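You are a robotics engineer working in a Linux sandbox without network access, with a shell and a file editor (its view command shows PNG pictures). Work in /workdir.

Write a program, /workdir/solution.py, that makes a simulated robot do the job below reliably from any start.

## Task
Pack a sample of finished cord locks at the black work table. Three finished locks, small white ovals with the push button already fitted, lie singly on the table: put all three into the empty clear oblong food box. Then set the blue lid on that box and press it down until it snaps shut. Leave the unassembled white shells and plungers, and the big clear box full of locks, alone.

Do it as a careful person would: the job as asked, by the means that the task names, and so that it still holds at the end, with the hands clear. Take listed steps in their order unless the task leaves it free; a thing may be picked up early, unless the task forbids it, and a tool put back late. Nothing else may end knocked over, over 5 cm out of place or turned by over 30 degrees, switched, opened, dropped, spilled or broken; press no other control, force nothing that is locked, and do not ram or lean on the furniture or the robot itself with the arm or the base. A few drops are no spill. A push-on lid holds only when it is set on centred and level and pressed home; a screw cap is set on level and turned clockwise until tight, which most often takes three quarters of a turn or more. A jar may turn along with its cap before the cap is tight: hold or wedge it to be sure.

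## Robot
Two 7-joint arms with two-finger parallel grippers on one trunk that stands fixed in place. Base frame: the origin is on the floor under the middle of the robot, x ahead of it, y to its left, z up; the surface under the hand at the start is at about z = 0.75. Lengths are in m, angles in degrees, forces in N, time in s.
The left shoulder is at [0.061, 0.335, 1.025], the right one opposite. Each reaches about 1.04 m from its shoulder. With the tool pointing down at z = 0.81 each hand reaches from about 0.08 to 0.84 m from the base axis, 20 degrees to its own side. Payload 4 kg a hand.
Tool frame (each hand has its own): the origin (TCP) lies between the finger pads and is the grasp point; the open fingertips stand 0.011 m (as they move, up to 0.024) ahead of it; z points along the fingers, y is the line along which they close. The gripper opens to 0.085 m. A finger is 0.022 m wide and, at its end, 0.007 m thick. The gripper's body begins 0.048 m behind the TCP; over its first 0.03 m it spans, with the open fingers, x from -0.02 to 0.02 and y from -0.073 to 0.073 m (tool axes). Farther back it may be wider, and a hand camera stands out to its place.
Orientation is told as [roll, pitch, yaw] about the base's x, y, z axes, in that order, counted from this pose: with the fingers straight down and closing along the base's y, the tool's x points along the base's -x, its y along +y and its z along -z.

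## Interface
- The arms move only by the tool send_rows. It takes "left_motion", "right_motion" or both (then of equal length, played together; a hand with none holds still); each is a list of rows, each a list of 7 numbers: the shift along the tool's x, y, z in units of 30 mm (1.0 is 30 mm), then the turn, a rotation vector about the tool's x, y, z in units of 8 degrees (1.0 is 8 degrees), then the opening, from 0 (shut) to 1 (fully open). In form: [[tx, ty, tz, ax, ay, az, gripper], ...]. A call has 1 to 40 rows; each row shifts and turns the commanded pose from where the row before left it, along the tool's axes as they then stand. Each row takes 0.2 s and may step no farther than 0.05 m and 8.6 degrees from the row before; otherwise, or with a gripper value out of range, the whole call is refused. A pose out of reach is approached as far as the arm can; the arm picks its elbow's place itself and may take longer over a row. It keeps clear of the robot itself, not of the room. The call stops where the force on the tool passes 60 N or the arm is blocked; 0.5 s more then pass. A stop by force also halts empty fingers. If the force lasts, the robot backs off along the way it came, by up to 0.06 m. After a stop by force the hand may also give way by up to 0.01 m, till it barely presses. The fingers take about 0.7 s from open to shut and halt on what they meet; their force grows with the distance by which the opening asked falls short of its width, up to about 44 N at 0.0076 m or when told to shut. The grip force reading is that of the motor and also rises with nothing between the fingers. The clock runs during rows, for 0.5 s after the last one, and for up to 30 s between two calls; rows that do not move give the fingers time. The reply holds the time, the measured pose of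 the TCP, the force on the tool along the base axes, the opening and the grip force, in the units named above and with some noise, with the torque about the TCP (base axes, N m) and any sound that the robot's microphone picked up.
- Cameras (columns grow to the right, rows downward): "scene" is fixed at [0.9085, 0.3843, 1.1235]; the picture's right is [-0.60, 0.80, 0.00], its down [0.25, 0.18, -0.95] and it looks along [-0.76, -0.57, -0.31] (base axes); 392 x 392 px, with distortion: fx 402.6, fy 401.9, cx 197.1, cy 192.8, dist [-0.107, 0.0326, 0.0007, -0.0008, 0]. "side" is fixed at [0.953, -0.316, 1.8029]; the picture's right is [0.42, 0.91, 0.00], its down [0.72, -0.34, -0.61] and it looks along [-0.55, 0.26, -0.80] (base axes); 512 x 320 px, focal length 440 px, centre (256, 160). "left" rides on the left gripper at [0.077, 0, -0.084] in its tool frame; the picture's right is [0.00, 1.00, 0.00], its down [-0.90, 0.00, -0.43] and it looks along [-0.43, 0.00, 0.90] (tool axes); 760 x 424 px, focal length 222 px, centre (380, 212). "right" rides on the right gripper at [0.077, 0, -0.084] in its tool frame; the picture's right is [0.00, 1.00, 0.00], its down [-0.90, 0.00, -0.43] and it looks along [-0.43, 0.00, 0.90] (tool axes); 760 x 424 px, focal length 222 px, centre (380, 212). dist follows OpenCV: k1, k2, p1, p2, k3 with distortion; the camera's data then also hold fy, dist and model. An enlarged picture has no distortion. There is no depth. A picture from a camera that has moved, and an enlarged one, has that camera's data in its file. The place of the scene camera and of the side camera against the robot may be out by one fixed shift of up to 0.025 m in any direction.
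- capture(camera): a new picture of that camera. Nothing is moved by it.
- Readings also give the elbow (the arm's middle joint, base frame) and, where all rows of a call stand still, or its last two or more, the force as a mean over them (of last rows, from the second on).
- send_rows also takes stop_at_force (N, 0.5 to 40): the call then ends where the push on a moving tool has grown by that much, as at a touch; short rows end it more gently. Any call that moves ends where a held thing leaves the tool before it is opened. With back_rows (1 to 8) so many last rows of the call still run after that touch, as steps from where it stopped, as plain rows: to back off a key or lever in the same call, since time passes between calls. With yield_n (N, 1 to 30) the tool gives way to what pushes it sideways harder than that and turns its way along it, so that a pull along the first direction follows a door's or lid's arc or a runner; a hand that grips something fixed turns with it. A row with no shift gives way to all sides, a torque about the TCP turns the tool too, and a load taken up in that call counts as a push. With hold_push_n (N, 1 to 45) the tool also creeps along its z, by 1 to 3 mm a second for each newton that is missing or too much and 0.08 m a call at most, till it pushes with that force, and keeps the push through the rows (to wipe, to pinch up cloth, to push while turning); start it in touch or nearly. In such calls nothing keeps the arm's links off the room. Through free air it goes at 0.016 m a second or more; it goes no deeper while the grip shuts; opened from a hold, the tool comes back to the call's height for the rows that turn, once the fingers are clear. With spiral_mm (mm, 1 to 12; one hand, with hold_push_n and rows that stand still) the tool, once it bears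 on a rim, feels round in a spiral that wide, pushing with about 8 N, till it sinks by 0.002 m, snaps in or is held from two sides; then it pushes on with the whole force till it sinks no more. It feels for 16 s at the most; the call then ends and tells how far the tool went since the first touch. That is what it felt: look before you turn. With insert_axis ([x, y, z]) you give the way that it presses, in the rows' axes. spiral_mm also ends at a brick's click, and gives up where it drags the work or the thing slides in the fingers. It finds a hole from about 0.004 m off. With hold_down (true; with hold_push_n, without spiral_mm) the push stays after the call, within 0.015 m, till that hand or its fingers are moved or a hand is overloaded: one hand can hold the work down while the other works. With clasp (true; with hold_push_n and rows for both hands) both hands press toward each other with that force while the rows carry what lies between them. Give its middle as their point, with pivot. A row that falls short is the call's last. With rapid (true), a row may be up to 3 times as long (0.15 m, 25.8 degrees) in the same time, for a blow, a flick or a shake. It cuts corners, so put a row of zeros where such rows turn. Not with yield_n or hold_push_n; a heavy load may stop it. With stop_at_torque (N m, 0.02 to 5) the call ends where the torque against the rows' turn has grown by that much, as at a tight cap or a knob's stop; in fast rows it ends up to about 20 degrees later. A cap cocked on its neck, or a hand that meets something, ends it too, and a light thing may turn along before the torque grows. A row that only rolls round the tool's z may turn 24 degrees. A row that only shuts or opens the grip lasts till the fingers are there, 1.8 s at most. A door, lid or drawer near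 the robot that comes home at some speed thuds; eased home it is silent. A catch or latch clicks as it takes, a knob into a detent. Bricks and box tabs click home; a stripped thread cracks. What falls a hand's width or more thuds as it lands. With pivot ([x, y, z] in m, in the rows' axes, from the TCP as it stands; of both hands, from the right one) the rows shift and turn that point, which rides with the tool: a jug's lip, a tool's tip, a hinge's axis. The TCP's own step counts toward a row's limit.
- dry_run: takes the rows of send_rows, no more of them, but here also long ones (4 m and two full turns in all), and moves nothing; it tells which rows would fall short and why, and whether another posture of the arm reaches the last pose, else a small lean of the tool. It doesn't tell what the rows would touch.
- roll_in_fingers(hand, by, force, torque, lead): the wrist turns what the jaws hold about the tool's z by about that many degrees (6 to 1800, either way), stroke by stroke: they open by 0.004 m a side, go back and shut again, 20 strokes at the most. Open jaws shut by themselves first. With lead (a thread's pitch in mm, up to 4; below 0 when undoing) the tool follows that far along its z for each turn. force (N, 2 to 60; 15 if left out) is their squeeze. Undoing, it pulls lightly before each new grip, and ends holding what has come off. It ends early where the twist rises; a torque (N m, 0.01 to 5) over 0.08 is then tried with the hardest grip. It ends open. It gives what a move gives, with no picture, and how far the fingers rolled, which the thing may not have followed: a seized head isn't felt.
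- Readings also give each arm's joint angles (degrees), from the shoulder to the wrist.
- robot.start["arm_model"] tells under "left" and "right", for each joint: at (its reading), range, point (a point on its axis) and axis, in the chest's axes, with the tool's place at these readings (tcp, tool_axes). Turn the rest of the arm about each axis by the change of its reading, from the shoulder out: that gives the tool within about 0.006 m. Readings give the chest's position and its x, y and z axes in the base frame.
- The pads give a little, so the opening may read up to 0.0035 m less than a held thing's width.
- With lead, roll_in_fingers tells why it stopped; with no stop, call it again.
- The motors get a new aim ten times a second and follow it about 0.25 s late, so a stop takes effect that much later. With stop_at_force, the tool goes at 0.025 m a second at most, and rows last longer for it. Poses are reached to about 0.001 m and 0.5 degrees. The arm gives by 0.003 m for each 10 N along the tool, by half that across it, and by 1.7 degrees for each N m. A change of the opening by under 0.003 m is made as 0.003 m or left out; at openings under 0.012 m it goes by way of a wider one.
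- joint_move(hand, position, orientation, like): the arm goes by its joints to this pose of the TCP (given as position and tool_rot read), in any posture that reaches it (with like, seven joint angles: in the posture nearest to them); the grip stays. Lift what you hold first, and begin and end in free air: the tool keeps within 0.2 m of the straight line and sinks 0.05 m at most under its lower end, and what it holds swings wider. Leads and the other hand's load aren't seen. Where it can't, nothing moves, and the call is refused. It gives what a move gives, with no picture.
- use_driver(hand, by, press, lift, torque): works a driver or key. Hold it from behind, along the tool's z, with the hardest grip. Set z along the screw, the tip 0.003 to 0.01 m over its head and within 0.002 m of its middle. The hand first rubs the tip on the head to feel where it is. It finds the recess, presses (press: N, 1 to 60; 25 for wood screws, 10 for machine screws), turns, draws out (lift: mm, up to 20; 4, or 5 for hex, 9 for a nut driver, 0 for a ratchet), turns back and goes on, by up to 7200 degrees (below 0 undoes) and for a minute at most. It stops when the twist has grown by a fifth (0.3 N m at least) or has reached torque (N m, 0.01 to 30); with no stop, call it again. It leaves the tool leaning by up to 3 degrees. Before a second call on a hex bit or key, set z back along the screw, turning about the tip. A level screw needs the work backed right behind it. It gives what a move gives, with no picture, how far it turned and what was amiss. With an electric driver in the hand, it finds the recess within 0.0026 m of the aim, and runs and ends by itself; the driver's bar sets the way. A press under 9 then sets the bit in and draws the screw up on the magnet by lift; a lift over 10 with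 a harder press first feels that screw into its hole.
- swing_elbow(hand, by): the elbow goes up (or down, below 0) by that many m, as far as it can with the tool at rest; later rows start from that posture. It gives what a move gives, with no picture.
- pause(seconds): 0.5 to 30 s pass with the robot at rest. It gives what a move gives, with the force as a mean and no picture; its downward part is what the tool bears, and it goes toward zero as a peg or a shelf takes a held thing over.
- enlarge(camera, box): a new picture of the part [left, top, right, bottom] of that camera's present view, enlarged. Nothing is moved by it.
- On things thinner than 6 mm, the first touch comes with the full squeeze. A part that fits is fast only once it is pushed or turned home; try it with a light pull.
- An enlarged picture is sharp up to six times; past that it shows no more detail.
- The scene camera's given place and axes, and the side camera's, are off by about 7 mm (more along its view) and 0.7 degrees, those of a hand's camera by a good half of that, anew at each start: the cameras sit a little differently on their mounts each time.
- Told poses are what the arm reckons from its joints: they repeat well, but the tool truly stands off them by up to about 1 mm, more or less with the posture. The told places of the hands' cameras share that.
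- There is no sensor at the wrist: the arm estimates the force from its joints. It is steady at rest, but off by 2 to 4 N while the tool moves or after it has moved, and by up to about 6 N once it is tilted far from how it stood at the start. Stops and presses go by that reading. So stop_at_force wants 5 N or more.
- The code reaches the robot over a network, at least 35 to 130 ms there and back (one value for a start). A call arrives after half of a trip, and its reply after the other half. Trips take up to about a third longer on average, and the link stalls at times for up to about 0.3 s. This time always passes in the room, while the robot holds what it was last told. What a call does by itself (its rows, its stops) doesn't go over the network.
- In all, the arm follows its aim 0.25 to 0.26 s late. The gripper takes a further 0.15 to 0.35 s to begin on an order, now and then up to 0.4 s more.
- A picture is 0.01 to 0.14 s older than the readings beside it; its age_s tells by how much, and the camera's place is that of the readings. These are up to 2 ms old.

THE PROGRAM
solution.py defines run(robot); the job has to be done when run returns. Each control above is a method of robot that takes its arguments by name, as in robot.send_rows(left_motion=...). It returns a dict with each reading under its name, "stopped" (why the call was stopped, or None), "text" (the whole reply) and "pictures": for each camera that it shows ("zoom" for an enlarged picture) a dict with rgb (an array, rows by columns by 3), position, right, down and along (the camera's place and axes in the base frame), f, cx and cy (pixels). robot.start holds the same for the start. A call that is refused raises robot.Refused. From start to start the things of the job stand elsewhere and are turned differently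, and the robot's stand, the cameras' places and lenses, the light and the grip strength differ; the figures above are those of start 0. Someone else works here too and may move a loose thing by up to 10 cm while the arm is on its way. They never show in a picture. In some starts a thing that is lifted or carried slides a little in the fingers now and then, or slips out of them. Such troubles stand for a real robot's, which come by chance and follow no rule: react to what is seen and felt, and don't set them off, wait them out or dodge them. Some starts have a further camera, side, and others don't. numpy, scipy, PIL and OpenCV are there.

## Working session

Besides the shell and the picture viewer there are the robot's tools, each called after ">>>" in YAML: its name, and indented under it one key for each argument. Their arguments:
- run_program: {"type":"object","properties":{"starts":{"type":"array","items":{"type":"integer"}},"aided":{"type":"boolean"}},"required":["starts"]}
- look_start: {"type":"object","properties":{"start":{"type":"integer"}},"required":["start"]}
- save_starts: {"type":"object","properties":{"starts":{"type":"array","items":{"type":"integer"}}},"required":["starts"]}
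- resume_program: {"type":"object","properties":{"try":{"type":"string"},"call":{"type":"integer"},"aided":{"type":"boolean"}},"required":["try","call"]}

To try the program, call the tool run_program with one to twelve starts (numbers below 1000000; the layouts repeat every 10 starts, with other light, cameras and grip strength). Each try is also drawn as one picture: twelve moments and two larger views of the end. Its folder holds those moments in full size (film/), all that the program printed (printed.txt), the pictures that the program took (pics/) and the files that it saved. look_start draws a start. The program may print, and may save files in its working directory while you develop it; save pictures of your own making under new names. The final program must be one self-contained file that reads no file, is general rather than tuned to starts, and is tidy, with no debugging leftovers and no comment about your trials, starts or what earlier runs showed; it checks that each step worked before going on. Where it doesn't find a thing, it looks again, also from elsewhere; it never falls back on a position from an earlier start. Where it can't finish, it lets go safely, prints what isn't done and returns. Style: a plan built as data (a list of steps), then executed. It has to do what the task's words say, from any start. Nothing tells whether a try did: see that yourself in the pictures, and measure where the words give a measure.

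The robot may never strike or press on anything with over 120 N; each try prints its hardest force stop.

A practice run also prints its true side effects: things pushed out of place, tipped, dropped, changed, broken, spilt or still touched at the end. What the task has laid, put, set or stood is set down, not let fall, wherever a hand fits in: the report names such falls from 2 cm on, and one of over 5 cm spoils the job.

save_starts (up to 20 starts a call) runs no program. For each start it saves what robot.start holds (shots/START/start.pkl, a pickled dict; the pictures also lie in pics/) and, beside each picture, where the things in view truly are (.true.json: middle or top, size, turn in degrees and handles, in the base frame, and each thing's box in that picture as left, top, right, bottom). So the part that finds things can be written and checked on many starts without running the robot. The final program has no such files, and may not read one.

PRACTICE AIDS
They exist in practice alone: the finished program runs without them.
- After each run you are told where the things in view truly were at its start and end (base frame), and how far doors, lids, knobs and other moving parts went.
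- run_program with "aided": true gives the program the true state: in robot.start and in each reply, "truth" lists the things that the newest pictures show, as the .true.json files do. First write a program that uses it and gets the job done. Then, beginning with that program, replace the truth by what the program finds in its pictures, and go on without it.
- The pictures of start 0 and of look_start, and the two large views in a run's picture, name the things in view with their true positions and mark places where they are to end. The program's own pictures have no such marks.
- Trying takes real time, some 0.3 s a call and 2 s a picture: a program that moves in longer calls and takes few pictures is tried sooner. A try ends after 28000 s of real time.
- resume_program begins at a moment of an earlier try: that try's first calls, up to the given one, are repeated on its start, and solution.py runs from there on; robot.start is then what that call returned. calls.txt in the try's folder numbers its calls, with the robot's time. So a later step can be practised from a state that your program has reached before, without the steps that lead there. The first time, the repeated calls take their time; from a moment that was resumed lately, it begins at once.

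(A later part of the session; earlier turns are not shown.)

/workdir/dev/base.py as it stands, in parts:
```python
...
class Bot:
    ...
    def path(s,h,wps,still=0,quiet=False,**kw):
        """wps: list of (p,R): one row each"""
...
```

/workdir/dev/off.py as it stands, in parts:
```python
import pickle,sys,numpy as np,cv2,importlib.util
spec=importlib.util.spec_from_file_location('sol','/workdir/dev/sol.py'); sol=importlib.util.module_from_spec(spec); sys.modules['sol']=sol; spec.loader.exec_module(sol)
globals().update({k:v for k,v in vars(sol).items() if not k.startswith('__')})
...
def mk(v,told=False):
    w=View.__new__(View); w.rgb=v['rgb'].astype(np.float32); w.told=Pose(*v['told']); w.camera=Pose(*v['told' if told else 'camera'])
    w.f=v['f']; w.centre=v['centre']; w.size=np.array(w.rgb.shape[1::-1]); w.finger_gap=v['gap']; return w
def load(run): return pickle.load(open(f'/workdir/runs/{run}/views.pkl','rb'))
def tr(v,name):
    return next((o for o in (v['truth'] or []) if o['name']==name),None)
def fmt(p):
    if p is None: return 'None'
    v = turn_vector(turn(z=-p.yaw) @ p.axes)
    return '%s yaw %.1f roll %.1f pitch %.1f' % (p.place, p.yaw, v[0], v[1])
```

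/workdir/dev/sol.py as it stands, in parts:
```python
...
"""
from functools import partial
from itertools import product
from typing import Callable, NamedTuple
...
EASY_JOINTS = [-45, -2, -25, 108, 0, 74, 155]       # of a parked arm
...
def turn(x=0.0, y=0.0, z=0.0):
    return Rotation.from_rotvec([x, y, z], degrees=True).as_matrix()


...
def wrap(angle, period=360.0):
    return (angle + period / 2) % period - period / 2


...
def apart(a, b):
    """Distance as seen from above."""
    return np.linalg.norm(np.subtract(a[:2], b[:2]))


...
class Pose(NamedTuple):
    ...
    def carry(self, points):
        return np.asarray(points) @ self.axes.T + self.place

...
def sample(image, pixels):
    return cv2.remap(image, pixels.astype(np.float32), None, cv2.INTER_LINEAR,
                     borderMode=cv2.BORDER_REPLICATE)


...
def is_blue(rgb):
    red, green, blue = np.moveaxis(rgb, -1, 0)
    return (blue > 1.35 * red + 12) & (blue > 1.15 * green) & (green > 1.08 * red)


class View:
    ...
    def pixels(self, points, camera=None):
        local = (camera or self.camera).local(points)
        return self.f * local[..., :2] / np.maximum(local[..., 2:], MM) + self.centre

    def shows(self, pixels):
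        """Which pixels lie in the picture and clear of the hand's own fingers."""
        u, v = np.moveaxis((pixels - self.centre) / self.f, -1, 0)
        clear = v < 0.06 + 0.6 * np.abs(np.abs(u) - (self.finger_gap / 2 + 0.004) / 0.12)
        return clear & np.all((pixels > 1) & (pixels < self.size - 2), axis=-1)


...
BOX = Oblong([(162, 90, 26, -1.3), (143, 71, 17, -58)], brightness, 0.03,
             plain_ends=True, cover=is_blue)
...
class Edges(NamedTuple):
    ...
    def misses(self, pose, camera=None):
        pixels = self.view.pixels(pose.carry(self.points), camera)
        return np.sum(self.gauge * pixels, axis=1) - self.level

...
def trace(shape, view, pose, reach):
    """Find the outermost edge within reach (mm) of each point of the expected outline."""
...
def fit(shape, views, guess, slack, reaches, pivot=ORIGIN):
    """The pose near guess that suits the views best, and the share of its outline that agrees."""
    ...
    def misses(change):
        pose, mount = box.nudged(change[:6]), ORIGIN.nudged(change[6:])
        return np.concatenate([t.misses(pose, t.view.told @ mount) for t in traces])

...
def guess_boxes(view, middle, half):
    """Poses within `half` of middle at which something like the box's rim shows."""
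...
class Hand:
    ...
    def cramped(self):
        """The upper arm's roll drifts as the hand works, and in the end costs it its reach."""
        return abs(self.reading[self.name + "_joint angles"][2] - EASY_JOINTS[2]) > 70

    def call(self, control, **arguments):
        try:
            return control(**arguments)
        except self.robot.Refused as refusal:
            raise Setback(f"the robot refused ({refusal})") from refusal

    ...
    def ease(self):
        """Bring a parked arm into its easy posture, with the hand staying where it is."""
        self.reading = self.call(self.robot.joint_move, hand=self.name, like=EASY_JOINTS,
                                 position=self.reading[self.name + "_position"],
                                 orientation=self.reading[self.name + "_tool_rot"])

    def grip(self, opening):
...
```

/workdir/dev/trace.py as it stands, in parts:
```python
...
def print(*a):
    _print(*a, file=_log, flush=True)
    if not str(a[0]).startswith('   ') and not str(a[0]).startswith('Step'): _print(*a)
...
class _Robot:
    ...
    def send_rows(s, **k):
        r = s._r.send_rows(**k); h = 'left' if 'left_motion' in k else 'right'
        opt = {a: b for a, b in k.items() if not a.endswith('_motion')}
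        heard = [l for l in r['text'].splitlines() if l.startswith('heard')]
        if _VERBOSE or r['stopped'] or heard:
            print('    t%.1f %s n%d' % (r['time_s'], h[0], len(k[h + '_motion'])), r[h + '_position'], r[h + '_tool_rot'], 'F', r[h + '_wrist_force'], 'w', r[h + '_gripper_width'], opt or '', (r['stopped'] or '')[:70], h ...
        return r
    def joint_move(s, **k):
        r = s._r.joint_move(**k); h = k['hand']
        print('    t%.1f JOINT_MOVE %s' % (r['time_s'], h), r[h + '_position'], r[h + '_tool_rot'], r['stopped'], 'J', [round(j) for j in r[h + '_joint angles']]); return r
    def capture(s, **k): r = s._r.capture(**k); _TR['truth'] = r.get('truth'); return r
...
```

```bash
cd /workdir && python3 - <<'EOF'
s=open('dev/sol.py').read()
def rep(a,b):
    global s
    assert s.count(a)==1,(s.count(a),a)
    s=s.replace(a,b)
rep("EASY_JOINTS[2]) > 70","EASY_JOINTS[2]) > 80")
rep("""        self.reading = self.call(self.robot.joint_move, hand=self.name, like=EASY_JOINTS,
                                 position=self.reading[self.name + "_position"],
                                 orientation=self.reading[self.name + "_tool_rot"])
""","""        with suppress(self.robot.Refused):
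            self.reading = self.robot.joint_move(
                hand=self.name, position=self.reading[self.name + "_position"],
                orientation=self.reading[self.name + "_tool_rot"], like=EASY_JOINTS)
""")
rep("from functools import partial\n","from contextlib import suppress\nfrom functools import partial\n")
open('dev/sol.py','w').write(s)
EOF
grep -vE "^     fit" runs/040_start63/trace.txt | cut -c1-230 | sed -n 28,110p
```

```text
    t57.6 r n27 [0.4893, -0.0452, 0.9276] [-0.3, 0.1, 176.0] F [-0.1, -0.8, -1.2] w 0.0235   
   box [ 0.5412 -0.0478  0.8113] yaw 84.7 roll -0.0 pitch -0.0 [('lidded b', [0.541, -0.047, 0.78], -95.0, 0)]
   packed [] [('finished', [0.63, 0.08, 0.754], 90.0, 90), ('finished', [0.49, -0.18, 0.754], 90.0, 90), ('finished', [0.406, -0.132, 0.754], 134.0, 90)]
    t63.2 r n14 [0.5374, -0.0989, 0.9272] [-0.1, -0.1, -94.5] F [-1.4, -0.5, -0.1] w 0.0235   
   box [ 0.5406 -0.0481  0.8112] yaw 84.8 roll -0.0 pitch -0.0 [('lidded b', [0.541, -0.047, 0.78], -95.0, 0)]
   packed [] [('finished', [0.63, 0.08, 0.754], 90.0, 90), ('finished', [0.49, -0.18, 0.754], 90.0, 90), ('finished', [0.406, -0.132, 0.754], 134.0, 90)]
    t68.3 r n12 [0.5388, -0.2037, 0.8809] [0.2, -0.3, -24.9] F [-1.6, -0.5, -1.1] w 0.0235   
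   lock [ 0.4898 -0.1808  0.7543] yaw 0.0 roll 0.0 pitch 0.0 grasp yaw 0 entry [0.   0.   0.02] [('finished', [0.63, 0.08, 0.754], 90.0, 90), ('finished', [0.49, -0.18, 0.754], 90.0, 90), ('finished', [0.406, -0.132, 0.754], 134.0
    t71.2 r n6 [0.4895, -0.1815, 0.8706] [-0.2, 0.2, 0.0] F [-0.2, -1.3, -0.5] w 0.0377   
    t77.0 r n26 [0.4897, -0.1808, 0.7755] [-0.2, 0.2, 0.0] F [-1.0, 0.4, 0.5] w 0.0377 {'stop_at_force': 6.0}  
   felt 1.2 mm short t 77.0 [ 0.4897 -0.1808  0.7755] [-1.0, 0.4, 0.5]
    t78.6 r n3 [0.4897, -0.1808, 0.7757] [-0.2, 0.2, 0.0] F [-1.0, 0.3, 1.0] w 0.0241   
   grip 0.012 -> 0.0241 43.6 [-1.0, 0.3, 1.0]
    t80.6 r n7 [0.4889, -0.1814, 0.8698] [0.3, 0.0, 0.1] F [-1.2, -0.5, -1.7] w 0.0241   
    t82.4 r n6 [0.5538, -0.0652, 0.8711] [-6.3, -0.1, -5.4] F [-0.9, 0.8, -0.4] w 0.0241   
   box [ 0.5403 -0.0479  0.8111] yaw 84.7 roll -0.0 pitch -0.0 [('lidded b', [0.541, -0.047, 0.78], -95.0, 0)]
    t83.7 r n3 [0.5534, -0.0662, 0.8505] [-5.8, -0.1, -5.5] F [-0.6, -0.6, -1.8] w 0.0365   
  DROPPED lock
    t85.5 r n3 [0.5533, -0.0662, 0.8505] [-5.8, -0.1, -5.0] F [-0.4, -0.5, -1.8] w 0.0116   
  Setback: it slipped out of the fingers.
    t87.1 r n3 [0.5533, -0.0662, 0.8505] [-5.8, -0.1, -5.0] F [-0.5, -0.6, -1.8] w 0.0235   
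   grip 0.024 -> 0.0235 0.0 [-0.5, -0.6, -1.8]
    t88.3 r n3 [0.5533, -0.0665, 0.8704] [-5.8, -0.1, -5.0] F [-0.3, 0.7, 0.6] w 0.0235   
    t94.3 r n27 [0.489, -0.043, 0.927] [0.2, -0.1, 174.8] F [-1.6, 0.3, -1.9] w 0.0235   
    t97.1 r n4 [0.4888, -0.043, 0.9981] [0.1, 0.0, 174.8] F [-0.8, -0.9, -0.3] w 0.0235   
    t100.5 r n6 [0.5965, -0.08, 0.9268] [0.2, -0.1, 174.8] F [-0.7, -2.2, 0.0] w 0.0235   
    t103.3 r n4 [0.5958, -0.0797, 0.9969] [0.1, 0.0, 174.8] F [-0.7, -0.9, -0.9] w 0.0235   
    t109.8 r n21 [0.3314, -0.4216, 1.0495] [0.2, 0.2, -44.8] F [-1.3, -1.1, 0.1] w 0.0235   
    t114.0 l n18 [0.6491, 0.0018, 1.0105] [-0.2, -0.1, 32.0] F [1.8, 0.2, -0.7] w 0.0853   
    t121.2 l n14 [0.6215, -0.0395, 1.0054] [0.0, -0.1, 119.9] F [0.8, 0.8, -0.3] w 0.0853   
    t128.2 l n12 [0.4027, -0.0144, 0.9765] [0.0, 0.2, -169.8] F [0.0, -0.4, 0.5] w 0.0853   
    t132.2 l n15 [0.4754, 0.0507, 0.9317] [-22.0, 0.2, 99.8] F [0.9, 0.7, -1.1] w 0.0853   
    t134.7 l n8 [0.413, 0.04, 0.9333] [22.2, 0.0, 100.0] F [-1.2, 1.0, 0.8] w 0.0853   
    t138.4 l n14 [0.5023, 0.0139, 0.976] [0.2, 0.0, 19.8] F [2.1, 1.2, -1.1] w 0.0853   
   calib left [ 2.2045 -1.4423 -0.9342] [-0.2433 -0.1849 -0.1431] box [ 0.4513 -0.0056  0.8109] yaw 85.8 roll -0.0 pitch -0.0 [('lidded b', [0.451, -0.005, 0.78], -94.0, 0)]
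    t144.0 l n23 [0.3999, -0.0026, 0.9256] [0.0, 0.1, 174.9] F [1.8, -0.5, -2.1] w 0.0853   
   box [ 0.4513 -0.0057  0.811 ] yaw 85.7 roll -0.0 pitch -0.0 [('lidded b', [0.451, -0.005, 0.78], -94.0, 0)]
   packed [[-0.017, 0.019, -0.053]] [('finished', [0.63, 0.08, 0.754], 90.0, 90), ('finished', [0.431, -0.02, 0.758], -93.0, 90), ('finished', [0.406, -0.132, 0.754], 134.0, 90)]
Step: put lock 2 of 3 into the box.
    t151.3 l n22 [0.6763, 0.105, 0.8805] [0.0, -0.3, 25.5] F [0.4, 0.8, 0.3] w 0.0853   
   lock [0.6305 0.0799 0.7543] yaw 0.0 roll 0.0 pitch 0.0 grasp yaw 0 entry [0.     0.     0.0198] [('finished', [0.63, 0.08, 0.754], 90.0, 90), ('finished', [0.431, -0.02, 0.758], -93.0, 90), ('finished', [0.406, -0.132, 0.754], 
    t154.1 l n6 [0.63, 0.0797, 0.8709] [-0.1, 0.1, -0.1] F [0.2, 0.2, -0.6] w 0.0377   
    t159.9 l n26 [0.6304, 0.0796, 0.7733] [-0.1, 0.1, -0.1] F [2.2, -0.7, 1.3] w 0.0377 {'stop_at_force': 6.0}  
   felt 0.9 mm short t 159.9 [0.6304 0.0796 0.7733] [2.2, -0.7, 1.3]
    t161.7 l n3 [0.6309, 0.0796, 0.7742] [-0.1, 0.0, 0.0] F [1.2, 1.3, 2.8] w 0.0241   
   grip 0.012 -> 0.0241 44.5 [1.2, 1.3, 2.8]
    t163.7 l n7 [0.63, 0.0794, 0.8703] [0.3, -0.1, 0.0] F [-0.4, 0.1, -1.0] w 0.0241   
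    t169.5 l n26 [0.4669, 0.0095, 0.8706] [-5.8, -0.1, 175.6] F [0.1, 1.7, -0.5] w 0.0241   
   box [ 0.4517 -0.0055  0.811 ] yaw 85.6 roll -0.0 pitch -0.0 [('lidded b', [0.451, -0.005, 0.78], -94.0, 0)]
    t170.9 l n3 [0.4676, 0.0104, 0.8505] [-5.8, -0.1, 175.6] F [0.2, -1.9, -0.1] w 0.0241   
    t175.6 l n21 [0.4678, 0.0102, 0.7795] [-6.3, 0.0, 175.6] F [1.6, 0.9, 1.9] w 0.0241 {'stop_at_force': 6.0} stopped in row 20 (left hand): the force on the tool changed by as muc 
   felt 2.2 mm short t 175.6 [0.4678 0.0102 0.7795] [1.6, 0.9, 1.9]
    t177.2 l n3 [0.4678, 0.0102, 0.7794] [-6.3, 0.0, 175.6] F [1.5, 0.3, 1.2] w 0.0325   
   grip 0.032 -> 0.0325 0.1 [1.5, 0.3, 1.2]
    t178.9 l n6 [0.4676, 0.0101, 0.8709] [-6.3, 0.0, 175.6] F [-1.0, 0.9, -0.1] w 0.0325   
    t180.6 l n5 [0.4003, -0.003, 0.9263] [-0.1, -0.1, 175.6] F [3.0, 1.0, 0.0] w 0.0325   
   box [ 0.4513 -0.006   0.8109] yaw 85.7 roll -0.0 pitch -0.0 [('lidded b', [0.451, -0.005, 0.78], -94.0, 0)]
   packed [[0.019, -0.016, -0.053], [-0.017, 0.02, -0.053]] [('finished', [0.469, 0.013, 0.758], -95.0, 90), ('finished', [0.431, -0.021, 0.758], -93.0, 90), ('finished', [0.406, -0.132, 0.754], 134.0, 90)]
Step: put lock 3 of 3 into the box.
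    t187.6 l n20 [0.3297, 0.4211, 1.0485] [-0.4, -0.1, 45.0] F [-0.2, -0.4, -0.4] w 0.0325   
    t190.8 r n13 [0.5978, -0.0907, 1.005] [-0.1, 0.2, -30.2] F [0.4, -1.0, -0.2] w 0.0853   
    t195.9 r n8 [0.4527, -0.1556, 0.8798] [0.0, -0.4, -24.9] F [-1.4, -0.7, -0.8] w 0.0853   
   lock [ 0.4054 -0.1333  0.7539] yaw 42.0 roll 0.0 pitch 0.0 grasp yaw -138 entry [0.     0.     0.0201] [('finished', [0.469, 0.013, 0.758], -95.0, 90), ('finished', [0.431, -0.021, 0.758], -93.0, 90), ('finished', [0.406, -0.13
    t201.0 r n18 [0.406, -0.1334, 0.8704] [-0.2, 0.1, -137.8] F [0.0, 0.4, -0.2] w 0.0368   
    t206.8 r n26 [0.4059, -0.1335, 0.7743] [0.0, -0.4, -137.8] F [0.1, 0.6, -1.2] w 0.0368 {'stop_at_force': 6.0}  
   felt 0.6 mm short t 206.8 [ 0.4059 -0.1335  0.7743] [0.1, 0.6, -1.2]
    t208.6 r n3 [0.406, -0.1334, 0.7744] [0.0, -0.4, -137.8] F [0.1, 0.7, -1.0] w 0.0241   
   grip 0.012 -> 0.0241 43.8 [0.1, 0.7, -1.0]
    t210.6 r n7 [0.4042, -0.1338, 0.8704] [0.1, 0.0, -138.3] F [0.5, 0.6, -0.9] w 0.0241   
    t215.2 r n20 [0.4646, -0.0236, 0.8712] [-6.0, 0.2, -4.4] F [-0.2, 0.7, -0.9] w 0.0241   
   box [ 0.451  -0.0061  0.8109] yaw 85.8 roll -0.0 pitch -0.0 [('lidded b', [0.451, -0.005, 0.78], -94.0, 0)]
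    t216.5 r n3 [0.4642, -0.023, 0.8506] [-5.7, -0.3, -4.0] F [-0.4, -0.9, -0.6] w 0.0241   
    t221.3 r n21 [0.4648, -0.0232, 0.7792] [-6.2, -0.2, -3.9] F [-0.8, -0.1, 3.2] w 0.0241 {'stop_at_force': 6.0}  
   felt 1.9 mm short t 221.3 [ 0.4648 -0.0232  0.7792] [-0.8, -0.1, 3.2]
    t223.3 r n3 [0.4648, -0.0232, 0.7793] [-6.2, -0.2, -4.0] F [-0.1, 0.6, -0.8] w 0.0325   
   grip 0.032 -> 0.0325 0.1 [-0.1, 0.6, -0.8]
    t225.2 r n6 [0.4651, -0.0238, 0.8685] [-6.1, 0.2, -4.4] F [-1.7, 0.1, -2.0] w 0.0325   
    t231.2 r n27 [0.3993, -0.0016, 0.9272] [0.2, 0.2, 175.6] F [-0.3, -0.4, -1.5] w 0.0325   
   box [ 0.4513 -0.0057  0.8111] yaw 85.8 roll -0.0 pitch -0.0 [('lidded b', [0.452, -0.005, 0.78], -94.0, 0)]
   packed [[-0.019, -0.014, -0.053], [0.022, -0.016, -0.053], [-0.018, 0.019, -0.053]] [('finished', [0.469, 0.016, 0.758], -95.0, 90), ('finished', [0.431, -0.02, 0.758], -93.0, 90), ('finished', [0.464, -0.025, 0.758], -91.0, 90
Step: set the lid on the box.
    t238.4 r n24 [0.3992, -0.1384, 1.0068] [0.2, 0.0, -19.9] F [-1.2, -0.8, -0.9] w 0.0853   
    t241.1 r n10 [0.3296, -0.42, 1.0504] [-0.1, 0.2, -45.0] F [-1.9, -1.0, -0.8] w 0.0853   
```

```bash
cd /workdir && grep -vE "^     fit|^    t" runs/040_start63/trace.txt | cut -c1-200 | sed -n '/set the lid/,$p'; cat runs/040_start63/printed.txt; grep -n "  94\| 8[2-9]\.\| 9[0-9]\." runs/040_start63/calls.txt | head -20
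```

```text
Step: set the lid on the box.
   lid [0.51   0.1696 0.7554] yaw -90.0 roll 0.3 pitch -3.5 [('lidded b', [0.452, -0.005, 0.78], -94.0, 0), ('lid', [0.51, 0.171, 0.763], 90.0, 3)]
   felt 0.8 mm short t 251.9 [0.4674 0.1732 0.8048] [1.1, 0.4, -0.5]
   see_lid 1 rel [ 0.001  -0.0003 -0.0118] yaw -0.1 roll 0.1 pitch 0.2 world [0.5101 0.1694 0.7553] yaw -89.9 roll 0.3 pitch -3.2 guess [0.51   0.1696 0.7554] yaw -90.0 roll 0.3 pitch -3.5 [('lid', [0
   felt 2.8 mm short t 254.3 [0.4673 0.1712 0.7919] [0.4, -0.1, 0.1]
   grip 0.000 -> 0.0119 44.1 [1.3, -0.9, 1.5]
   box [ 0.4514 -0.0054  0.811 ] yaw 85.7 roll -0.0 pitch -0.0 [('lidded b', [0.452, -0.005, 0.78], -94.0, 0)]
   see_lid 1 rel [-0.0003  0.0004 -0.0001] yaw 0.1 roll -0.0 pitch 0.1 world [0.4687 0.0275 0.8394] yaw -94.4 roll -0.0 pitch -0.2 guess [0.4683 0.0272 0.8395] yaw -94.5 roll -0.0 pitch -0.3 [('lid', 
  DROPPED lid
  Setback: it slipped out of the fingers.
   grip 0.012 -> 0.0119 0.1 [1.5, -0.7, 0.3]
   lid [ 0.4537 -0.011   0.8103] yaw -94.4 roll -6.5 pitch 5.4 [('lidded b', [0.452, -0.005, 0.78], -94.0, 0), ('lid', [0.455, -0.011, 0.818], 85.0, 9)]
   lid [ 0.4539 -0.011   0.8104] yaw -94.4 roll -6.5 pitch 5.4 [('lidded b', [0.452, -0.005, 0.78], -94.0, 0), ('lid', [0.455, -0.011, 0.818], 85.0, 9)]
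   felt 0.4 mm short t 277.5 [ 0.417  -0.0131  0.865 ] [2.3, 0.1, 1.2]
   see_lid 1 rel [ 0.0005 -0.0003 -0.0127] yaw -0.3 roll -0.2 pitch 0.1 world [ 0.4538 -0.011   0.8101] yaw -94.4 roll -6.6 pitch 5.6 guess [ 0.4539 -0.011   0.8104] yaw -94.4 roll -6.5 pitch 5.4 [('l
   felt 0.7 mm short t 280.2 [ 0.4157 -0.0118  0.8512] [0.5, 0.7, 0.9]
   grip 0.000 -> 0.0119 44.0 [0.8, 0.8, 0.6]
  Setback: it slipped out of the fingers.
   grip 0.012 -> 0.0119 0.1 [0.7, -0.7, 0.3]
   lid [ 0.4433 -0.0151  0.8102] yaw -97.2 roll 7.5 pitch 5.9 [('lidded b', [0.451, -0.005, 0.78], -94.0, 0), ('lid', [0.442, -0.015, 0.818], 83.0, 10)]
   lid [ 0.4434 -0.0153  0.8102] yaw -97.2 roll 7.5 pitch 5.9 [('lidded b', [0.451, -0.005, 0.78], -94.0, 0), ('lid', [0.442, -0.015, 0.818], 83.0, 10)]
   felt 0.9 mm short t 296.7 [ 0.4784 -0.0244  0.8646] [2.2, 0.2, 2.2]
   see_lid -1 rel [ 0.0006  0.0005 -0.0114] yaw -0.1 roll 0.2 pitch 0.5 world [ 0.4435 -0.0151  0.8105] yaw -97.4 roll 7.3 pitch 6.3 guess [ 0.4434 -0.0153  0.8102] yaw -97.2 roll 7.5 pitch 5.9 [('lid
   felt 0.9 mm short t 299.4 [ 0.4797 -0.0245  0.8519] [0.7, 0.4, 0.6]
   grip 0.000 -> 0.0119 44.0 [0.8, 0.1, 0.7]
  DROPPED lid
  Setback: it slipped out of the fingers.
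   grip 0.012 -> 0.0119 0.1 [2.7, -1.1, -1.8]
   lid [0.4447 0.0143 0.8115] yaw -94.0 roll 7.1 pitch -8.7 [('lidded b', [0.451, -0.004, 0.78], -94.0, 0), ('lid', [0.444, 0.016, 0.819], 85.0, 11)]
   lid [0.445  0.0144 0.812 ] yaw -94.0 roll 7.5 pitch -8.8 [('lidded b', [0.451, -0.004, 0.78], -94.0, 0), ('lid', [0.444, 0.016, 0.819], 85.0, 11)]
   felt 1.1 mm short t 319.6 [0.4814 0.0195 0.8655] [1.4, -0.5, -0.4]
   see_lid -1 rel [ 0.      0.0003 -0.0109] yaw 0.0 roll 0.0 pitch 0.5 world [0.4451 0.0144 0.8121] yaw -94.3 roll 7.5 pitch -8.2 guess [0.445  0.0144 0.812 ] yaw -94.0 roll 7.5 pitch -8.8 [('lid', [0
   felt 0.6 mm short t 322.3 [0.4827 0.0171 0.8534] [1.5, -1.1, 1.4]
   grip 0.000 -> 0.0119 43.8 [1.6, -1.1, 1.7]
   box [ 0.4511 -0.0051  0.811 ] yaw 85.8 roll -0.0 pitch -0.0 [('lidded b', [0.451, -0.004, 0.78], -94.0, 0)]
   see_lid -1 rel [ 0.0002 -0.0001  0.0005] yaw 0.2 roll -0.6 pitch -0.2 world [0.4384 0.0303 0.8401] yaw -93.9 roll -0.4 pitch -0.4 guess [0.4385 0.0304 0.8397] yaw -94.1 roll 0.2 pitch -0.2 [('lid',
   grip 0.026 -> 0.0255 0.0 [1.6, 1.0, -0.3]
   lid [0.4578 0.0019 0.8027] yaw -94.2 roll -0.1 pitch -0.1 [('lidded b', [0.458, 0.003, 0.78], -94.0, 0), ('lid', [0.458, 0.002, 0.811], 86.0, 0)]
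Step: see that the box is still in its place.
Step: press the lid shut.
   felt 6.3 mm short t 350.3 [0.4582 0.0021 0.839 ] [-0.3, -0.6, 2.7]
   lid [0.4595 0.0004 0.8012] yaw -94.1 roll 0.3 pitch 0.0 [('lidded b', [0.459, 0.001, 0.78], -94.0, 0), ('lid', [0.459, 0.001, 0.809], 86.0, 0)]
Done: the locks are in the box and its lid has snapped shut.
  DROPPED lock
  Setback: it slipped out of the fingers.
  DROPPED lock
  Setback: it slipped out of the fingers.
  DROPPED lid
  Setback: it slipped out of the fingers.
  Setback: it slipped out of the fingers.
  DROPPED lid
  Setback: it slipped out of the fingers.
Done: the locks are in the box and its lid has snapped shut.
35:35 82.4 s send_rows
36:36 82.5 s enlarge
37:37 83.7 s send_rows
38:38 85.5 s send_rows
39:39 87.1 s send_rows
40:40 88.3 s send_rows
41:41 94.3 s send_rows
42:42 94.4 s enlarge
43:43 97.1 s send_rows
44:44 97.2 s capture
```

```bash
cd /workdir && cat > solution.py <<'EOF'
def run(robot):
    print(robot.start["time_s"], robot.start["right_position"], robot.start["right_tool_rot"], robot.start["right_joint angles"], robot.start["right_elbow"])
    for c in ("scene", "right"):
        r = robot.capture(camera=c)
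        print([(o["name"], o["centre"], o.get("yaw")) for o in r["truth"] if o["name"] in ("lidded box", "finished cord lock")])
EOF
```

```text
(no output)
```

>>> resume_program:
  try: "runs/040_start63"
  call: 40
  aided: true

```text
start 63: the program ran to its end; ended at 89 s after 2 calls; force stops 0; side effects: lidded box was pushed out of place; picture: runs/044_start63/film.png
truly, at the start (base frame, m): finished cord lock middle [0.63, 0.08, 0.754], turned 90.0 degrees; lidded box middle [0.541, -0.047, 0.78], turned -95.0 degrees; finished cord lock middle [0.49, -0.18, 0.754], turned 90.0 degrees; finished cord lock middle [0.41, -0.16, 0.754], turned 90.0 degrees; lid middle [0.51, 0.171, 0.763], turned 90.0 degrees; cord lock button middle [0.637, 0.08, 0.754], slid to -0.0 (shut 0.0, open 0.004); cord lock button middle [0.417, -0.16, 0.754], slid to -0.0 (shut 0.0, open 0.004); cord lock button middle [0.497, -0.18, 0.754], slid to -0.0 (shut 0.0, open 0.004); bench scale tare button middle [0.634, -0.135, 0.769], slid to -0.0 (shut 0.0, open 0.002); work lamp middle [0.88, 0.061, 0.978], turned 0.0 degrees; bench scale middle [0.72, -0.08, 0.759], turned -90.0 degrees; parts scoop middle [0.698, -0.212, 0.771], turned -180.0 degrees
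truly, at the end (base frame, m): finished cord lock middle [0.63, 0.08, 0.754], turned 90.0 degrees; lidded box middle [0.451, -0.005, 0.78], turned -94.0 degrees; finished cord lock middle [0.431, -0.02, 0.758], turned -93.0 degrees; finished cord lock middle [0.406, -0.132, 0.754], turned 134.0 degrees; bench scale tare button middle [0.634, -0.135, 0.769], slid to -0.0 (shut 0.0, open 0.002); cord lock button middle [0.424, -0.02, 0.758], slid to -0.0 (shut 0.0, open 0.004); cord lock button middle [0.411, -0.127, 0.754], slid to -0.0 (shut 0.0, open 0.004); bench scale middle [0.72, -0.08, 0.759], turned -90.0 degrees; cord lock button middle [0.637, 0.08, 0.754], slid to -0.0 (shut 0.0, open 0.004); parts scoop middle [0.698, -0.212, 0.771], turned -180.0 degrees; lid middle [0.51, 0.171, 0.763], turned 90.0 degrees; spring stock bag middle [0.672, -0.395, 0.761]; work lamp middle [0.88, 0.061, 0.978], turned 0.0 degrees; purple cord bag middle [0.876, -0.267, 0.785]; long lilac cord middle [0.876, -0.264, 0.782]; long lilac cord middle [0.874, -0.267, 0.778]
truly, parts that move: cord lock button slides from 0 (shut) to 4 (open) mm: -0 at the start, -0 to -0 on the way, -0 at the end; bench scale tare button slides from 0 (shut) to 2 (open) mm: -0 at the start, -0 to -0 on the way, -0 at the end
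88.3 [0.5532, -0.0664, 0.8705] [-5.8, -0.1, -5.0] [10.3, 52.3, -43.1, 71.3, 38.4, 74.3, 120.0] [0.3862, -0.2781, 1.2862]
[('finished cord lock', [0.63, 0.08, 0.754], 90.0), ('lidded box', [0.451, -0.005, 0.78], -94.0), ('finished cord lock', [0.431, -0.02, 0.758], -93.0), ('finished cord lock', [0.406, -0.132, 0.754], 134.0)]
[('finished cord lock', [0.63, 0.08, 0.754], 90.0), ('lidded box', [0.451, -0.005, 0.78], -94.0), ('finished cord lock', [0.431, -0.02, 0.758], -93.0), ('finished cord lock', [0.406, -0.132, 0.754], 134.0)]
```

>>> resume_program:
  try: "runs/040_start63"
  call: 41
  aided: true

```text
start 63: the program ran to its end; ended at 95 s after 2 calls; force stops 0; side effects: lidded box was pushed out of place; picture: runs/045_start63/film.png
truly, at the start (base frame, m): finished cord lock middle [0.63, 0.08, 0.754], turned 90.0 degrees; lidded box middle [0.541, -0.047, 0.78], turned -95.0 degrees; finished cord lock middle [0.49, -0.18, 0.754], turned 90.0 degrees; finished cord lock middle [0.41, -0.16, 0.754], turned 90.0 degrees; lid middle [0.51, 0.171, 0.763], turned 90.0 degrees; cord lock button middle [0.637, 0.08, 0.754], slid to -0.0 (shut 0.0, open 0.004); cord lock button middle [0.417, -0.16, 0.754], slid to -0.0 (shut 0.0, open 0.004); cord lock button middle [0.497, -0.18, 0.754], slid to -0.0 (shut 0.0, open 0.004); bench scale tare button middle [0.634, -0.135, 0.769], slid to -0.0 (shut 0.0, open 0.002); work lamp middle [0.88, 0.061, 0.978], turned 0.0 degrees; bench scale middle [0.72, -0.08, 0.759], turned -90.0 degrees; parts scoop middle [0.698, -0.212, 0.771], turned -180.0 degrees
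truly, at the end (base frame, m): finished cord lock middle [0.63, 0.08, 0.754], turned 90.0 degrees; lidded box middle [0.451, -0.005, 0.78], turned -94.0 degrees; finished cord lock middle [0.431, -0.02, 0.758], turned -93.0 degrees; finished cord lock middle [0.406, -0.132, 0.754], turned 134.0 degrees; cord lock button middle [0.424, -0.02, 0.758], slid to -0.0 (shut 0.0, open 0.004); cord lock button middle [0.411, -0.127, 0.754], slid to -0.0 (shut 0.0, open 0.004); bench scale tare button middle [0.634, -0.135, 0.769], slid to -0.0 (shut 0.0, open 0.002); cord lock button middle [0.637, 0.08, 0.754], slid to -0.0 (shut 0.0, open 0.004); lid middle [0.51, 0.171, 0.763], turned 90.0 degrees; bench scale middle [0.72, -0.08, 0.759], turned -90.0 degrees; parts scoop middle [0.698, -0.212, 0.771], turned -180.0 degrees; work lamp middle [0.88, 0.061, 0.978], turned 0.0 degrees; spring stock bag middle [0.672, -0.395, 0.761]
truly, parts that move: cord lock button slides from 0 (shut) to 4 (open) mm: -0 at the start, -0 to -0 on the way, -0 at the end; bench scale tare button slides from 0 (shut) to 2 (open) mm: -0 at the start, -0 to -0 on the way, -0 at the end
94.3 [0.4888, -0.0431, 0.927] [0.2, -0.1, 174.8] [31.1, 34.0, -4.3, 82.0, 2.8, 64.2, -41.1] [0.2642, -0.2131, 1.3742]
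[('finished cord lock', [0.63, 0.08, 0.754], 90.0), ('lidded box', [0.451, -0.005, 0.78], -94.0), ('finished cord lock', [0.431, -0.02, 0.758], -93.0), ('finished cord lock', [0.406, -0.132, 0.754], 134.0)]
[('finished cord lock', [0.63, 0.08, 0.754], 90.0), ('lidded box', [0.451, -0.005, 0.78], -94.0), ('finished cord lock', [0.431, -0.02, 0.758], -93.0), ('finished cord lock', [0.406, -0.132, 0.754], 134.0)]
```

>>> resume_program:
  try: "runs/040_start63"
  call: 37
  aided: true

```text
start 63: the program ran to its end; ended at 84 s after 2 calls; force stops 0; side effects: lidded box was pushed out of place; picture: runs/046_start63/film.png
truly, at the start (base frame, m): finished cord lock middle [0.63, 0.08, 0.754], turned 90.0 degrees; lidded box middle [0.541, -0.047, 0.78], turned -95.0 degrees; finished cord lock middle [0.49, -0.18, 0.754], turned 90.0 degrees; finished cord lock middle [0.41, -0.16, 0.754], turned 90.0 degrees; lid middle [0.51, 0.171, 0.763], turned 90.0 degrees; cord lock button middle [0.637, 0.08, 0.754], slid to -0.0 (shut 0.0, open 0.004); cord lock button middle [0.417, -0.16, 0.754], slid to -0.0 (shut 0.0, open 0.004); cord lock button middle [0.497, -0.18, 0.754], slid to -0.0 (shut 0.0, open 0.004); bench scale tare button middle [0.634, -0.135, 0.769], slid to -0.0 (shut 0.0, open 0.002); work lamp middle [0.88, 0.061, 0.978], turned 0.0 degrees; bench scale middle [0.72, -0.08, 0.759], turned -90.0 degrees; parts scoop middle [0.698, -0.212, 0.771], turned -180.0 degrees
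truly, at the end (base frame, m): finished cord lock middle [0.63, 0.08, 0.754], turned 90.0 degrees; lidded box middle [0.451, -0.005, 0.78], turned -94.0 degrees; finished cord lock middle [0.431, -0.02, 0.758], turned -93.0 degrees; finished cord lock middle [0.406, -0.132, 0.754], turned 134.0 degrees; bench scale tare button middle [0.634, -0.135, 0.769], slid to -0.0 (shut 0.0, open 0.002); cord lock button middle [0.424, -0.02, 0.758], slid to -0.0 (shut 0.0, open 0.004); cord lock button middle [0.411, -0.127, 0.754], slid to -0.0 (shut 0.0, open 0.004); bench scale middle [0.72, -0.08, 0.759], turned -90.0 degrees; cord lock button middle [0.637, 0.08, 0.754], slid to -0.0 (shut 0.0, open 0.004); parts scoop middle [0.698, -0.212, 0.771], turned -180.0 degrees; lid middle [0.51, 0.171, 0.763], turned 90.0 degrees; spring stock bag middle [0.672, -0.395, 0.761]; work lamp middle [0.88, 0.061, 0.978], turned 0.0 degrees; purple cord bag middle [0.876, -0.267, 0.785]; long lilac cord middle [0.874, -0.267, 0.778]; long lilac cord middle [0.876, -0.264, 0.782]
truly, parts that move: cord lock button slides from 0 (shut) to 4 (open) mm: -0 at the start, -0 to -0 on the way, -0 at the end; bench scale tare button slides from 0 (shut) to 2 (open) mm: -0 at the start, -0 to -0 on the way, -0 at the end
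83.7 [0.5531, -0.0663, 0.8504] [-5.8, -0.1, -5.5] [10.4, 53.7, -42.4, 72.6, 39.3, 72.0, 118.7] [0.3922, -0.2761, 1.2782]
[('finished cord lock', [0.63, 0.08, 0.754], 90.0), ('lidded box', [0.451, -0.005, 0.78], -94.0), ('finished cord lock', [0.431, -0.02, 0.758], -93.0), ('finished cord lock', [0.406, -0.132, 0.754], 134.0)]
[('finished cord lock', [0.63, 0.08, 0.754], 90.0), ('lidded box', [0.451, -0.005, 0.78], -94.0), ('finished cord lock', [0.431, -0.02, 0.758], -93.0), ('finished cord lock', [0.406, -0.132, 0.754], 134.0)]
```

```bash
cd /workdir && cat > solution.py <<'EOF'
def run(robot):
    def show(tag):
        r = robot.capture(camera="right")
        print(tag, r.get("time_s"), [(o["name"][:6], o["centre"], o.get("yaw")) for o in r["truth"] if o["name"] in ("lidded box", "finished cord lock")])
    robot.send_rows(right_motion=[[0, 0, 0.68, 0, 0, 0, 0.012 / 0.085]] + [[0] * 6 + [0.012 / 0.085]] * 2)
    show("down, held")
    robot.pause(seconds=2); show("waited")
    robot.send_rows(right_motion=[[0] * 6 + [0.036 / 0.085]]); show("dropped")
    robot.pause(seconds=1); show("waited")
EOF
```

```text
(no output)
```

>>> resume_program:
  try: "runs/040_start63"
  call: 36
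  aided: true

```text
start 63: the program ran to its end; ended at 89 s after 8 calls; force stops 0; side effects: none; picture: runs/047_start63/film.png
truly, at the start (base frame, m): finished cord lock middle [0.63, 0.08, 0.754], turned 90.0 degrees; lidded box middle [0.541, -0.047, 0.78], turned -95.0 degrees; finished cord lock middle [0.49, -0.18, 0.754], turned 90.0 degrees; finished cord lock middle [0.41, -0.16, 0.754], turned 90.0 degrees; lid middle [0.51, 0.171, 0.763], turned 90.0 degrees; cord lock button middle [0.637, 0.08, 0.754], slid to -0.0 (shut 0.0, open 0.004); cord lock button middle [0.417, -0.16, 0.754], slid to -0.0 (shut 0.0, open 0.004); cord lock button middle [0.497, -0.18, 0.754], slid to -0.0 (shut 0.0, open 0.004); bench scale tare button middle [0.634, -0.135, 0.769], slid to -0.0 (shut 0.0, open 0.002); work lamp middle [0.88, 0.061, 0.978], turned 0.0 degrees; bench scale middle [0.72, -0.08, 0.759], turned -90.0 degrees; parts scoop middle [0.698, -0.212, 0.771], turned -180.0 degrees
truly, at the end (base frame, m): finished cord lock middle [0.63, 0.08, 0.754], turned 90.0 degrees; lidded box middle [0.541, -0.047, 0.78], turned -95.0 degrees; finished cord lock middle [0.541, -0.036, 0.758], turned -7.0 degrees; finished cord lock middle [0.406, -0.132, 0.754], turned 134.0 degrees; cord lock button middle [0.542, -0.029, 0.758], slid to -0.0 (shut 0.0, open 0.004); bench scale tare button middle [0.634, -0.135, 0.769], slid to -0.0 (shut 0.0, open 0.002); cord lock button middle [0.411, -0.127, 0.754], slid to -0.0 (shut 0.0, open 0.004); bench scale middle [0.72, -0.08, 0.759], turned -90.0 degrees; cord lock button middle [0.637, 0.08, 0.754], slid to -0.0 (shut 0.0, open 0.004); parts scoop middle [0.698, -0.212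, 0.771], turned -180.0 degrees; lid middle [0.51, 0.171, 0.763], turned 90.0 degrees; spring stock bag middle [0.672, -0.395, 0.761]; work lamp middle [0.88, 0.061, 0.978], turned 0.0 degrees; purple cord bag middle [0.876, -0.267, 0.785]; long lilac cord middle [0.874, -0.267, 0.778]; long lilac cord middle [0.876, -0.264, 0.782]
truly, parts that move: cord lock button slides from 0 (shut) to 4 (open) mm: -0 at the start, -0 to -0 on the way, -0 at the end; bench scale tare button slides from 0 (shut) to 2 (open) mm: -0 at the start, -0 to -0 on the way, -0 at the end
down, held None [('finish', [0.63, 0.08, 0.754], 90.0), ('lidded', [0.541, -0.047, 0.78], -95.0), ('finish', [0.554, -0.07, 0.829], 85.0), ('finish', [0.406, -0.132, 0.754], 134.0)]
waited None [('finish', [0.63, 0.08, 0.754], 90.0), ('lidded', [0.541, -0.047, 0.78], -95.0), ('finish', [0.554, -0.07, 0.829], 85.0), ('finish', [0.406, -0.132, 0.754], 134.0)]
dropped None [('finish', [0.63, 0.08, 0.754], 90.0), ('lidded', [0.541, -0.047, 0.78], -95.0), ('finish', [0.541, -0.036, 0.758], -7.0), ('finish', [0.406, -0.132, 0.754], 134.0)]
waited None [('finish', [0.63, 0.08, 0.754], 90.0), ('lidded', [0.541, -0.047, 0.78], -95.0), ('finish', [0.541, -0.036, 0.758], -7.0), ('finish', [0.406, -0.132, 0.754], 134.0)]
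```

```bash
cd /workdir && cat dev/off.py | head -40; grep -A14 "t94.3" runs/040_start63/trace.txt | cut -c1-100 | head -5;  sed -n '/t97.1/,/t100.5/p' runs/040_start63/trace.txt | cut -c1-100; sed -n '/t100.5/,/t109.8/p' runs/040_start63/trace.txt | cut -c1-100 | tr '\n' ' '
```

```text
import pickle,sys,numpy as np,cv2,importlib.util
spec=importlib.util.spec_from_file_location('sol','/workdir/dev/sol.py'); sol=importlib.util.module_from_spec(spec); sys.modules['sol']=sol; spec.loader.exec_module(sol)
globals().update({k:v for k,v in vars(sol).items() if not k.startswith('__')})
np.set_printoptions(precision=4,suppress=True,linewidth=200)
def mk(v,told=False):
    w=View.__new__(View); w.rgb=v['rgb'].astype(np.float32); w.told=Pose(*v['told']); w.camera=Pose(*v['told' if told else 'camera'])
    w.f=v['f']; w.centre=v['centre']; w.size=np.array(w.rgb.shape[1::-1]); w.finger_gap=v['gap']; return w
def load(run): return pickle.load(open(f'/workdir/runs/{run}/views.pkl','rb'))
def tr(v,name):
    return next((o for o in (v['truth'] or []) if o['name']==name),None)
def fmt(p):
    if p is None: return 'None'
    v = turn_vector(turn(z=-p.yaw) @ p.axes)
    return '%s yaw %.1f roll %.1f pitch %.1f' % (p.place, p.yaw, v[0], v[1])
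    t94.3 r n27 [0.489, -0.043, 0.927] [0.2, -0.1, 174.8] F [-1.6, 0.3, -1.9] w 0.0235   
     fit box 1 0.20
     fit box 1 0.21
     fit box 1 0.09
     fit box 1 0.20
    t97.1 r n4 [0.4888, -0.043, 0.9981] [0.1, 0.0, 174.8] F [-0.8, -0.9, -0.3] w 0.0235   
     fit box 1 0.64
     fit box 1 0.67
     fit box 1 0.31
     fit box 1 0.66
     fit box 1 0.67
     fit box 1 0.31
     fit box 1 0.56
     fit box 1 0.67
     fit box 1 0.31
    t100.5 r n6 [0.5965, -0.08, 0.9268] [0.2, -0.1, 174.8] F [-0.7, -2.2, 0.0] w 0.0235   
    t100.5 r n6 [0.5965, -0.08, 0.9268] [0.2, -0.1, 174.8] F [-0.7, -2.2, 0.0] w 0.0235         fit box 1 0.28      fit box 1 0.27      fit box 1 0.46      fit box 1 0.27      fit box 1 0.14      fit box 1 0.45      fit box 1 0.20      fit box 1 0.37      fit box 1 0.13      fit box 1 0.13      fit box 1 0.30      fit box 1 0.17      fit box 1 0.03      fit box 1 0.30      fit box 1 0.11      fit box 1 0.45      fit box 1 0.13      fit box 1 0.37      fit box 1 0.10      fit box 1 0.37      fit box 1 0.03      fit box 1 0.29      fit box 1 0.09      fit box 1 0.37      fit box 1 0.04     t103.3 r n4 [0.5958, -0.0797, 0.9969] [0.1, 0.0, 174.8] F [-0.7, -0.9, -0.9] w 0.0235         fit box 1 0.52      fit box 1 0.53      fit box 1 0.23      fit box 1 0.53      fit box 1 0.53      fit box 1 0.21      fit box 1 0.52      fit box 1 0.53      fit box 1 0.19     t109.8 r n21 [0.3314, -0.4216, 1.0495] [0.2, 0.2, -44.8] F [-1.3, -1.1, 0.1] w 0.0235    
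```

```bash
cd /workdir && cat > dev/a_wide.py <<'EOF'
from off import *
V=load('040_start63')
ims=[]
for v in V:
    if 94<v['t']<104:
        w=mk(v); im=v['rgb'].copy()
        if im.shape[1]==760 and abs(w.f-222)<20:
            for mid in ([0.5403,-0.0479,0.8111],):
                for g in guess_boxes(w,np.array(mid),0.15):
                    p,a=fit(BOX,[w],g,(15,15,0.3,1e-3,1e-3,8),(6,4,2,1.5)); print(v['t'],fmt(p),a)
                    for q in w.pixels(p.carry(BOX.rings[0])): cv2.circle(im,(int(q[0]),int(q[1])),1,(255,0,0),-1)
            ims.append(im)
cv2.imwrite('/workdir/dev/dbg/wide.png',np.vstack(ims)[...,::-1])
EOF
cd dev && python3 a_wide.py
```

```text
97.1 [ 0.4516 -0.0063  0.8113] yaw 85.1 roll -0.0 pitch -0.0 0.6341463414634146
97.1 [ 0.6481 -0.084   0.8111] yaw 90.3 roll 0.0 pitch 0.0 0.6666666666666666
97.1 [ 0.4837 -0.0443  0.8111] yaw 176.7 roll -0.0 pitch -0.0 0.30708661417322836
103.3 [ 0.6986 -0.111   0.8111] yaw 179.9 roll -0.0 pitch 0.0 0.5204081632653061
103.3 [ 0.6986 -0.0531  0.8111] yaw -0.0 roll 0.0 pitch 0.0 0.53
103.3 [ 0.6279 -0.1291  0.8111] yaw 96.1 roll 0.0 pitch 0.0 0.21212121212121213
```

View /workdir/dev/dbg/wide.png

```text
The path /workdir/dev/dbg/wide.png does not exist. Please provide a valid path.
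```

View /workdir/dev/dbg/wide.png

```text
The path /workdir/dev/dbg/wide.png does not exist. Please provide a valid path.
```

```bash
cd /workdir && ls -d dbg dev/dbg; sed -i 's#/workdir/dev/dbg/#/workdir/dbg/#' dev/a_wide.py && cd dev && python3 a_wide.py >/dev/null; ls -la ../dbg/wide.png
```

```text
dbg
-rw-r--r-- 1 agent agent 858242 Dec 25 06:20 ../dbg/wide.pngls: cannot access 'dev/dbg': No such file or directory
```

View /workdir/dbg/wide.png

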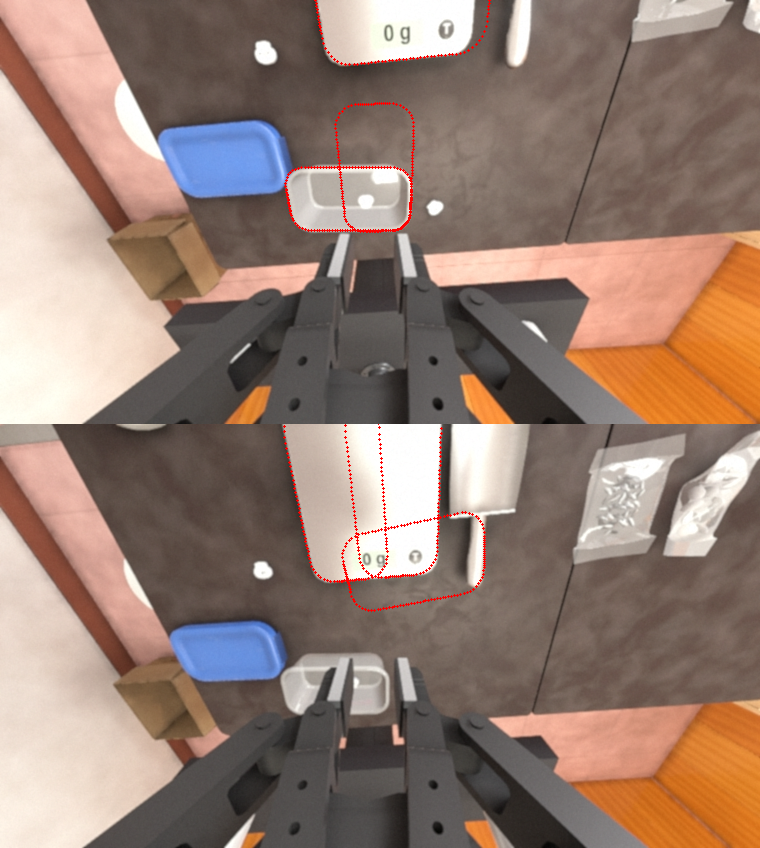

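```bash
cd /workdir/dev && nproc && cat > a_wide2.py <<'EOF'
from off import *
import glob,os,collections
from multiprocessing import Pool
runs=[os.path.basename(os.path.dirname(p)) for p in sorted(glob.glob('/workdir/runs/0[2-4]*/views.pkl'))]
def one(run):
    out=[]
    try: V=load(run)
    except Exception: return out
    rng=np.random.default_rng(1)
    for v in V:
        if 'gap' not in v or v['rgb'].shape[:2]!=(424,760) or abs(v['f']-222)>20: continue
        t=tr(v,'lidded box')
        if not t or np.allclose(v['told'][0],v['camera'][0]): continue
        w=mk(v); c=np.array([*t['centre'][:2],0.811])
        if apart(w.camera.place,c)>0.2: continue
        true=Pose(c,turn(z=t['yaw']))
        px=w.pixels(true.carry(BOX.rings[0]))
        vis=(w.shows(px)&~is_blue(sample(w.rgb,px[None])[0])).mean()
        a=rng.uniform(0,6.28); mid=c+0.09*np.array([np.cos(a),np.sin(a),0])
        cands=[]
        for g in guess_boxes(w,mid,0.15):
            p,ag=fit(BOX,[w],g,(15,15,0.3,1e-3,1e-3,8),(6,4,2,1.5))
            e=trace(BOX,w,p,1.5); m=np.abs(e.misses(p))
            mmpx=np.linalg.norm(e.gauge,axis=1)
            cands.append(dict(ok=apart(p.place,c)<0.006 and abs(wrap(p.yaw-t['yaw'],180))<4,ag=ag,sought=int(e.sought),n08=int((m<0.8).sum()),npx=int((m<np.maximum(0.8,0.8*mmpx)).sum()),n=len(m)))
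        out.append((run,v['t'],vis,cands))
    return out
if __name__=='__main__':
    with Pool(4) as p: R=sum(p.map(one,runs),[])
    pickle.dump(R,open('/tmp/wide.pkl','wb')); print(len(R))
EOF
OMP_NUM_THREADS=1 timeout 560 python3 a_wide2.py
```

```text
2
399
```

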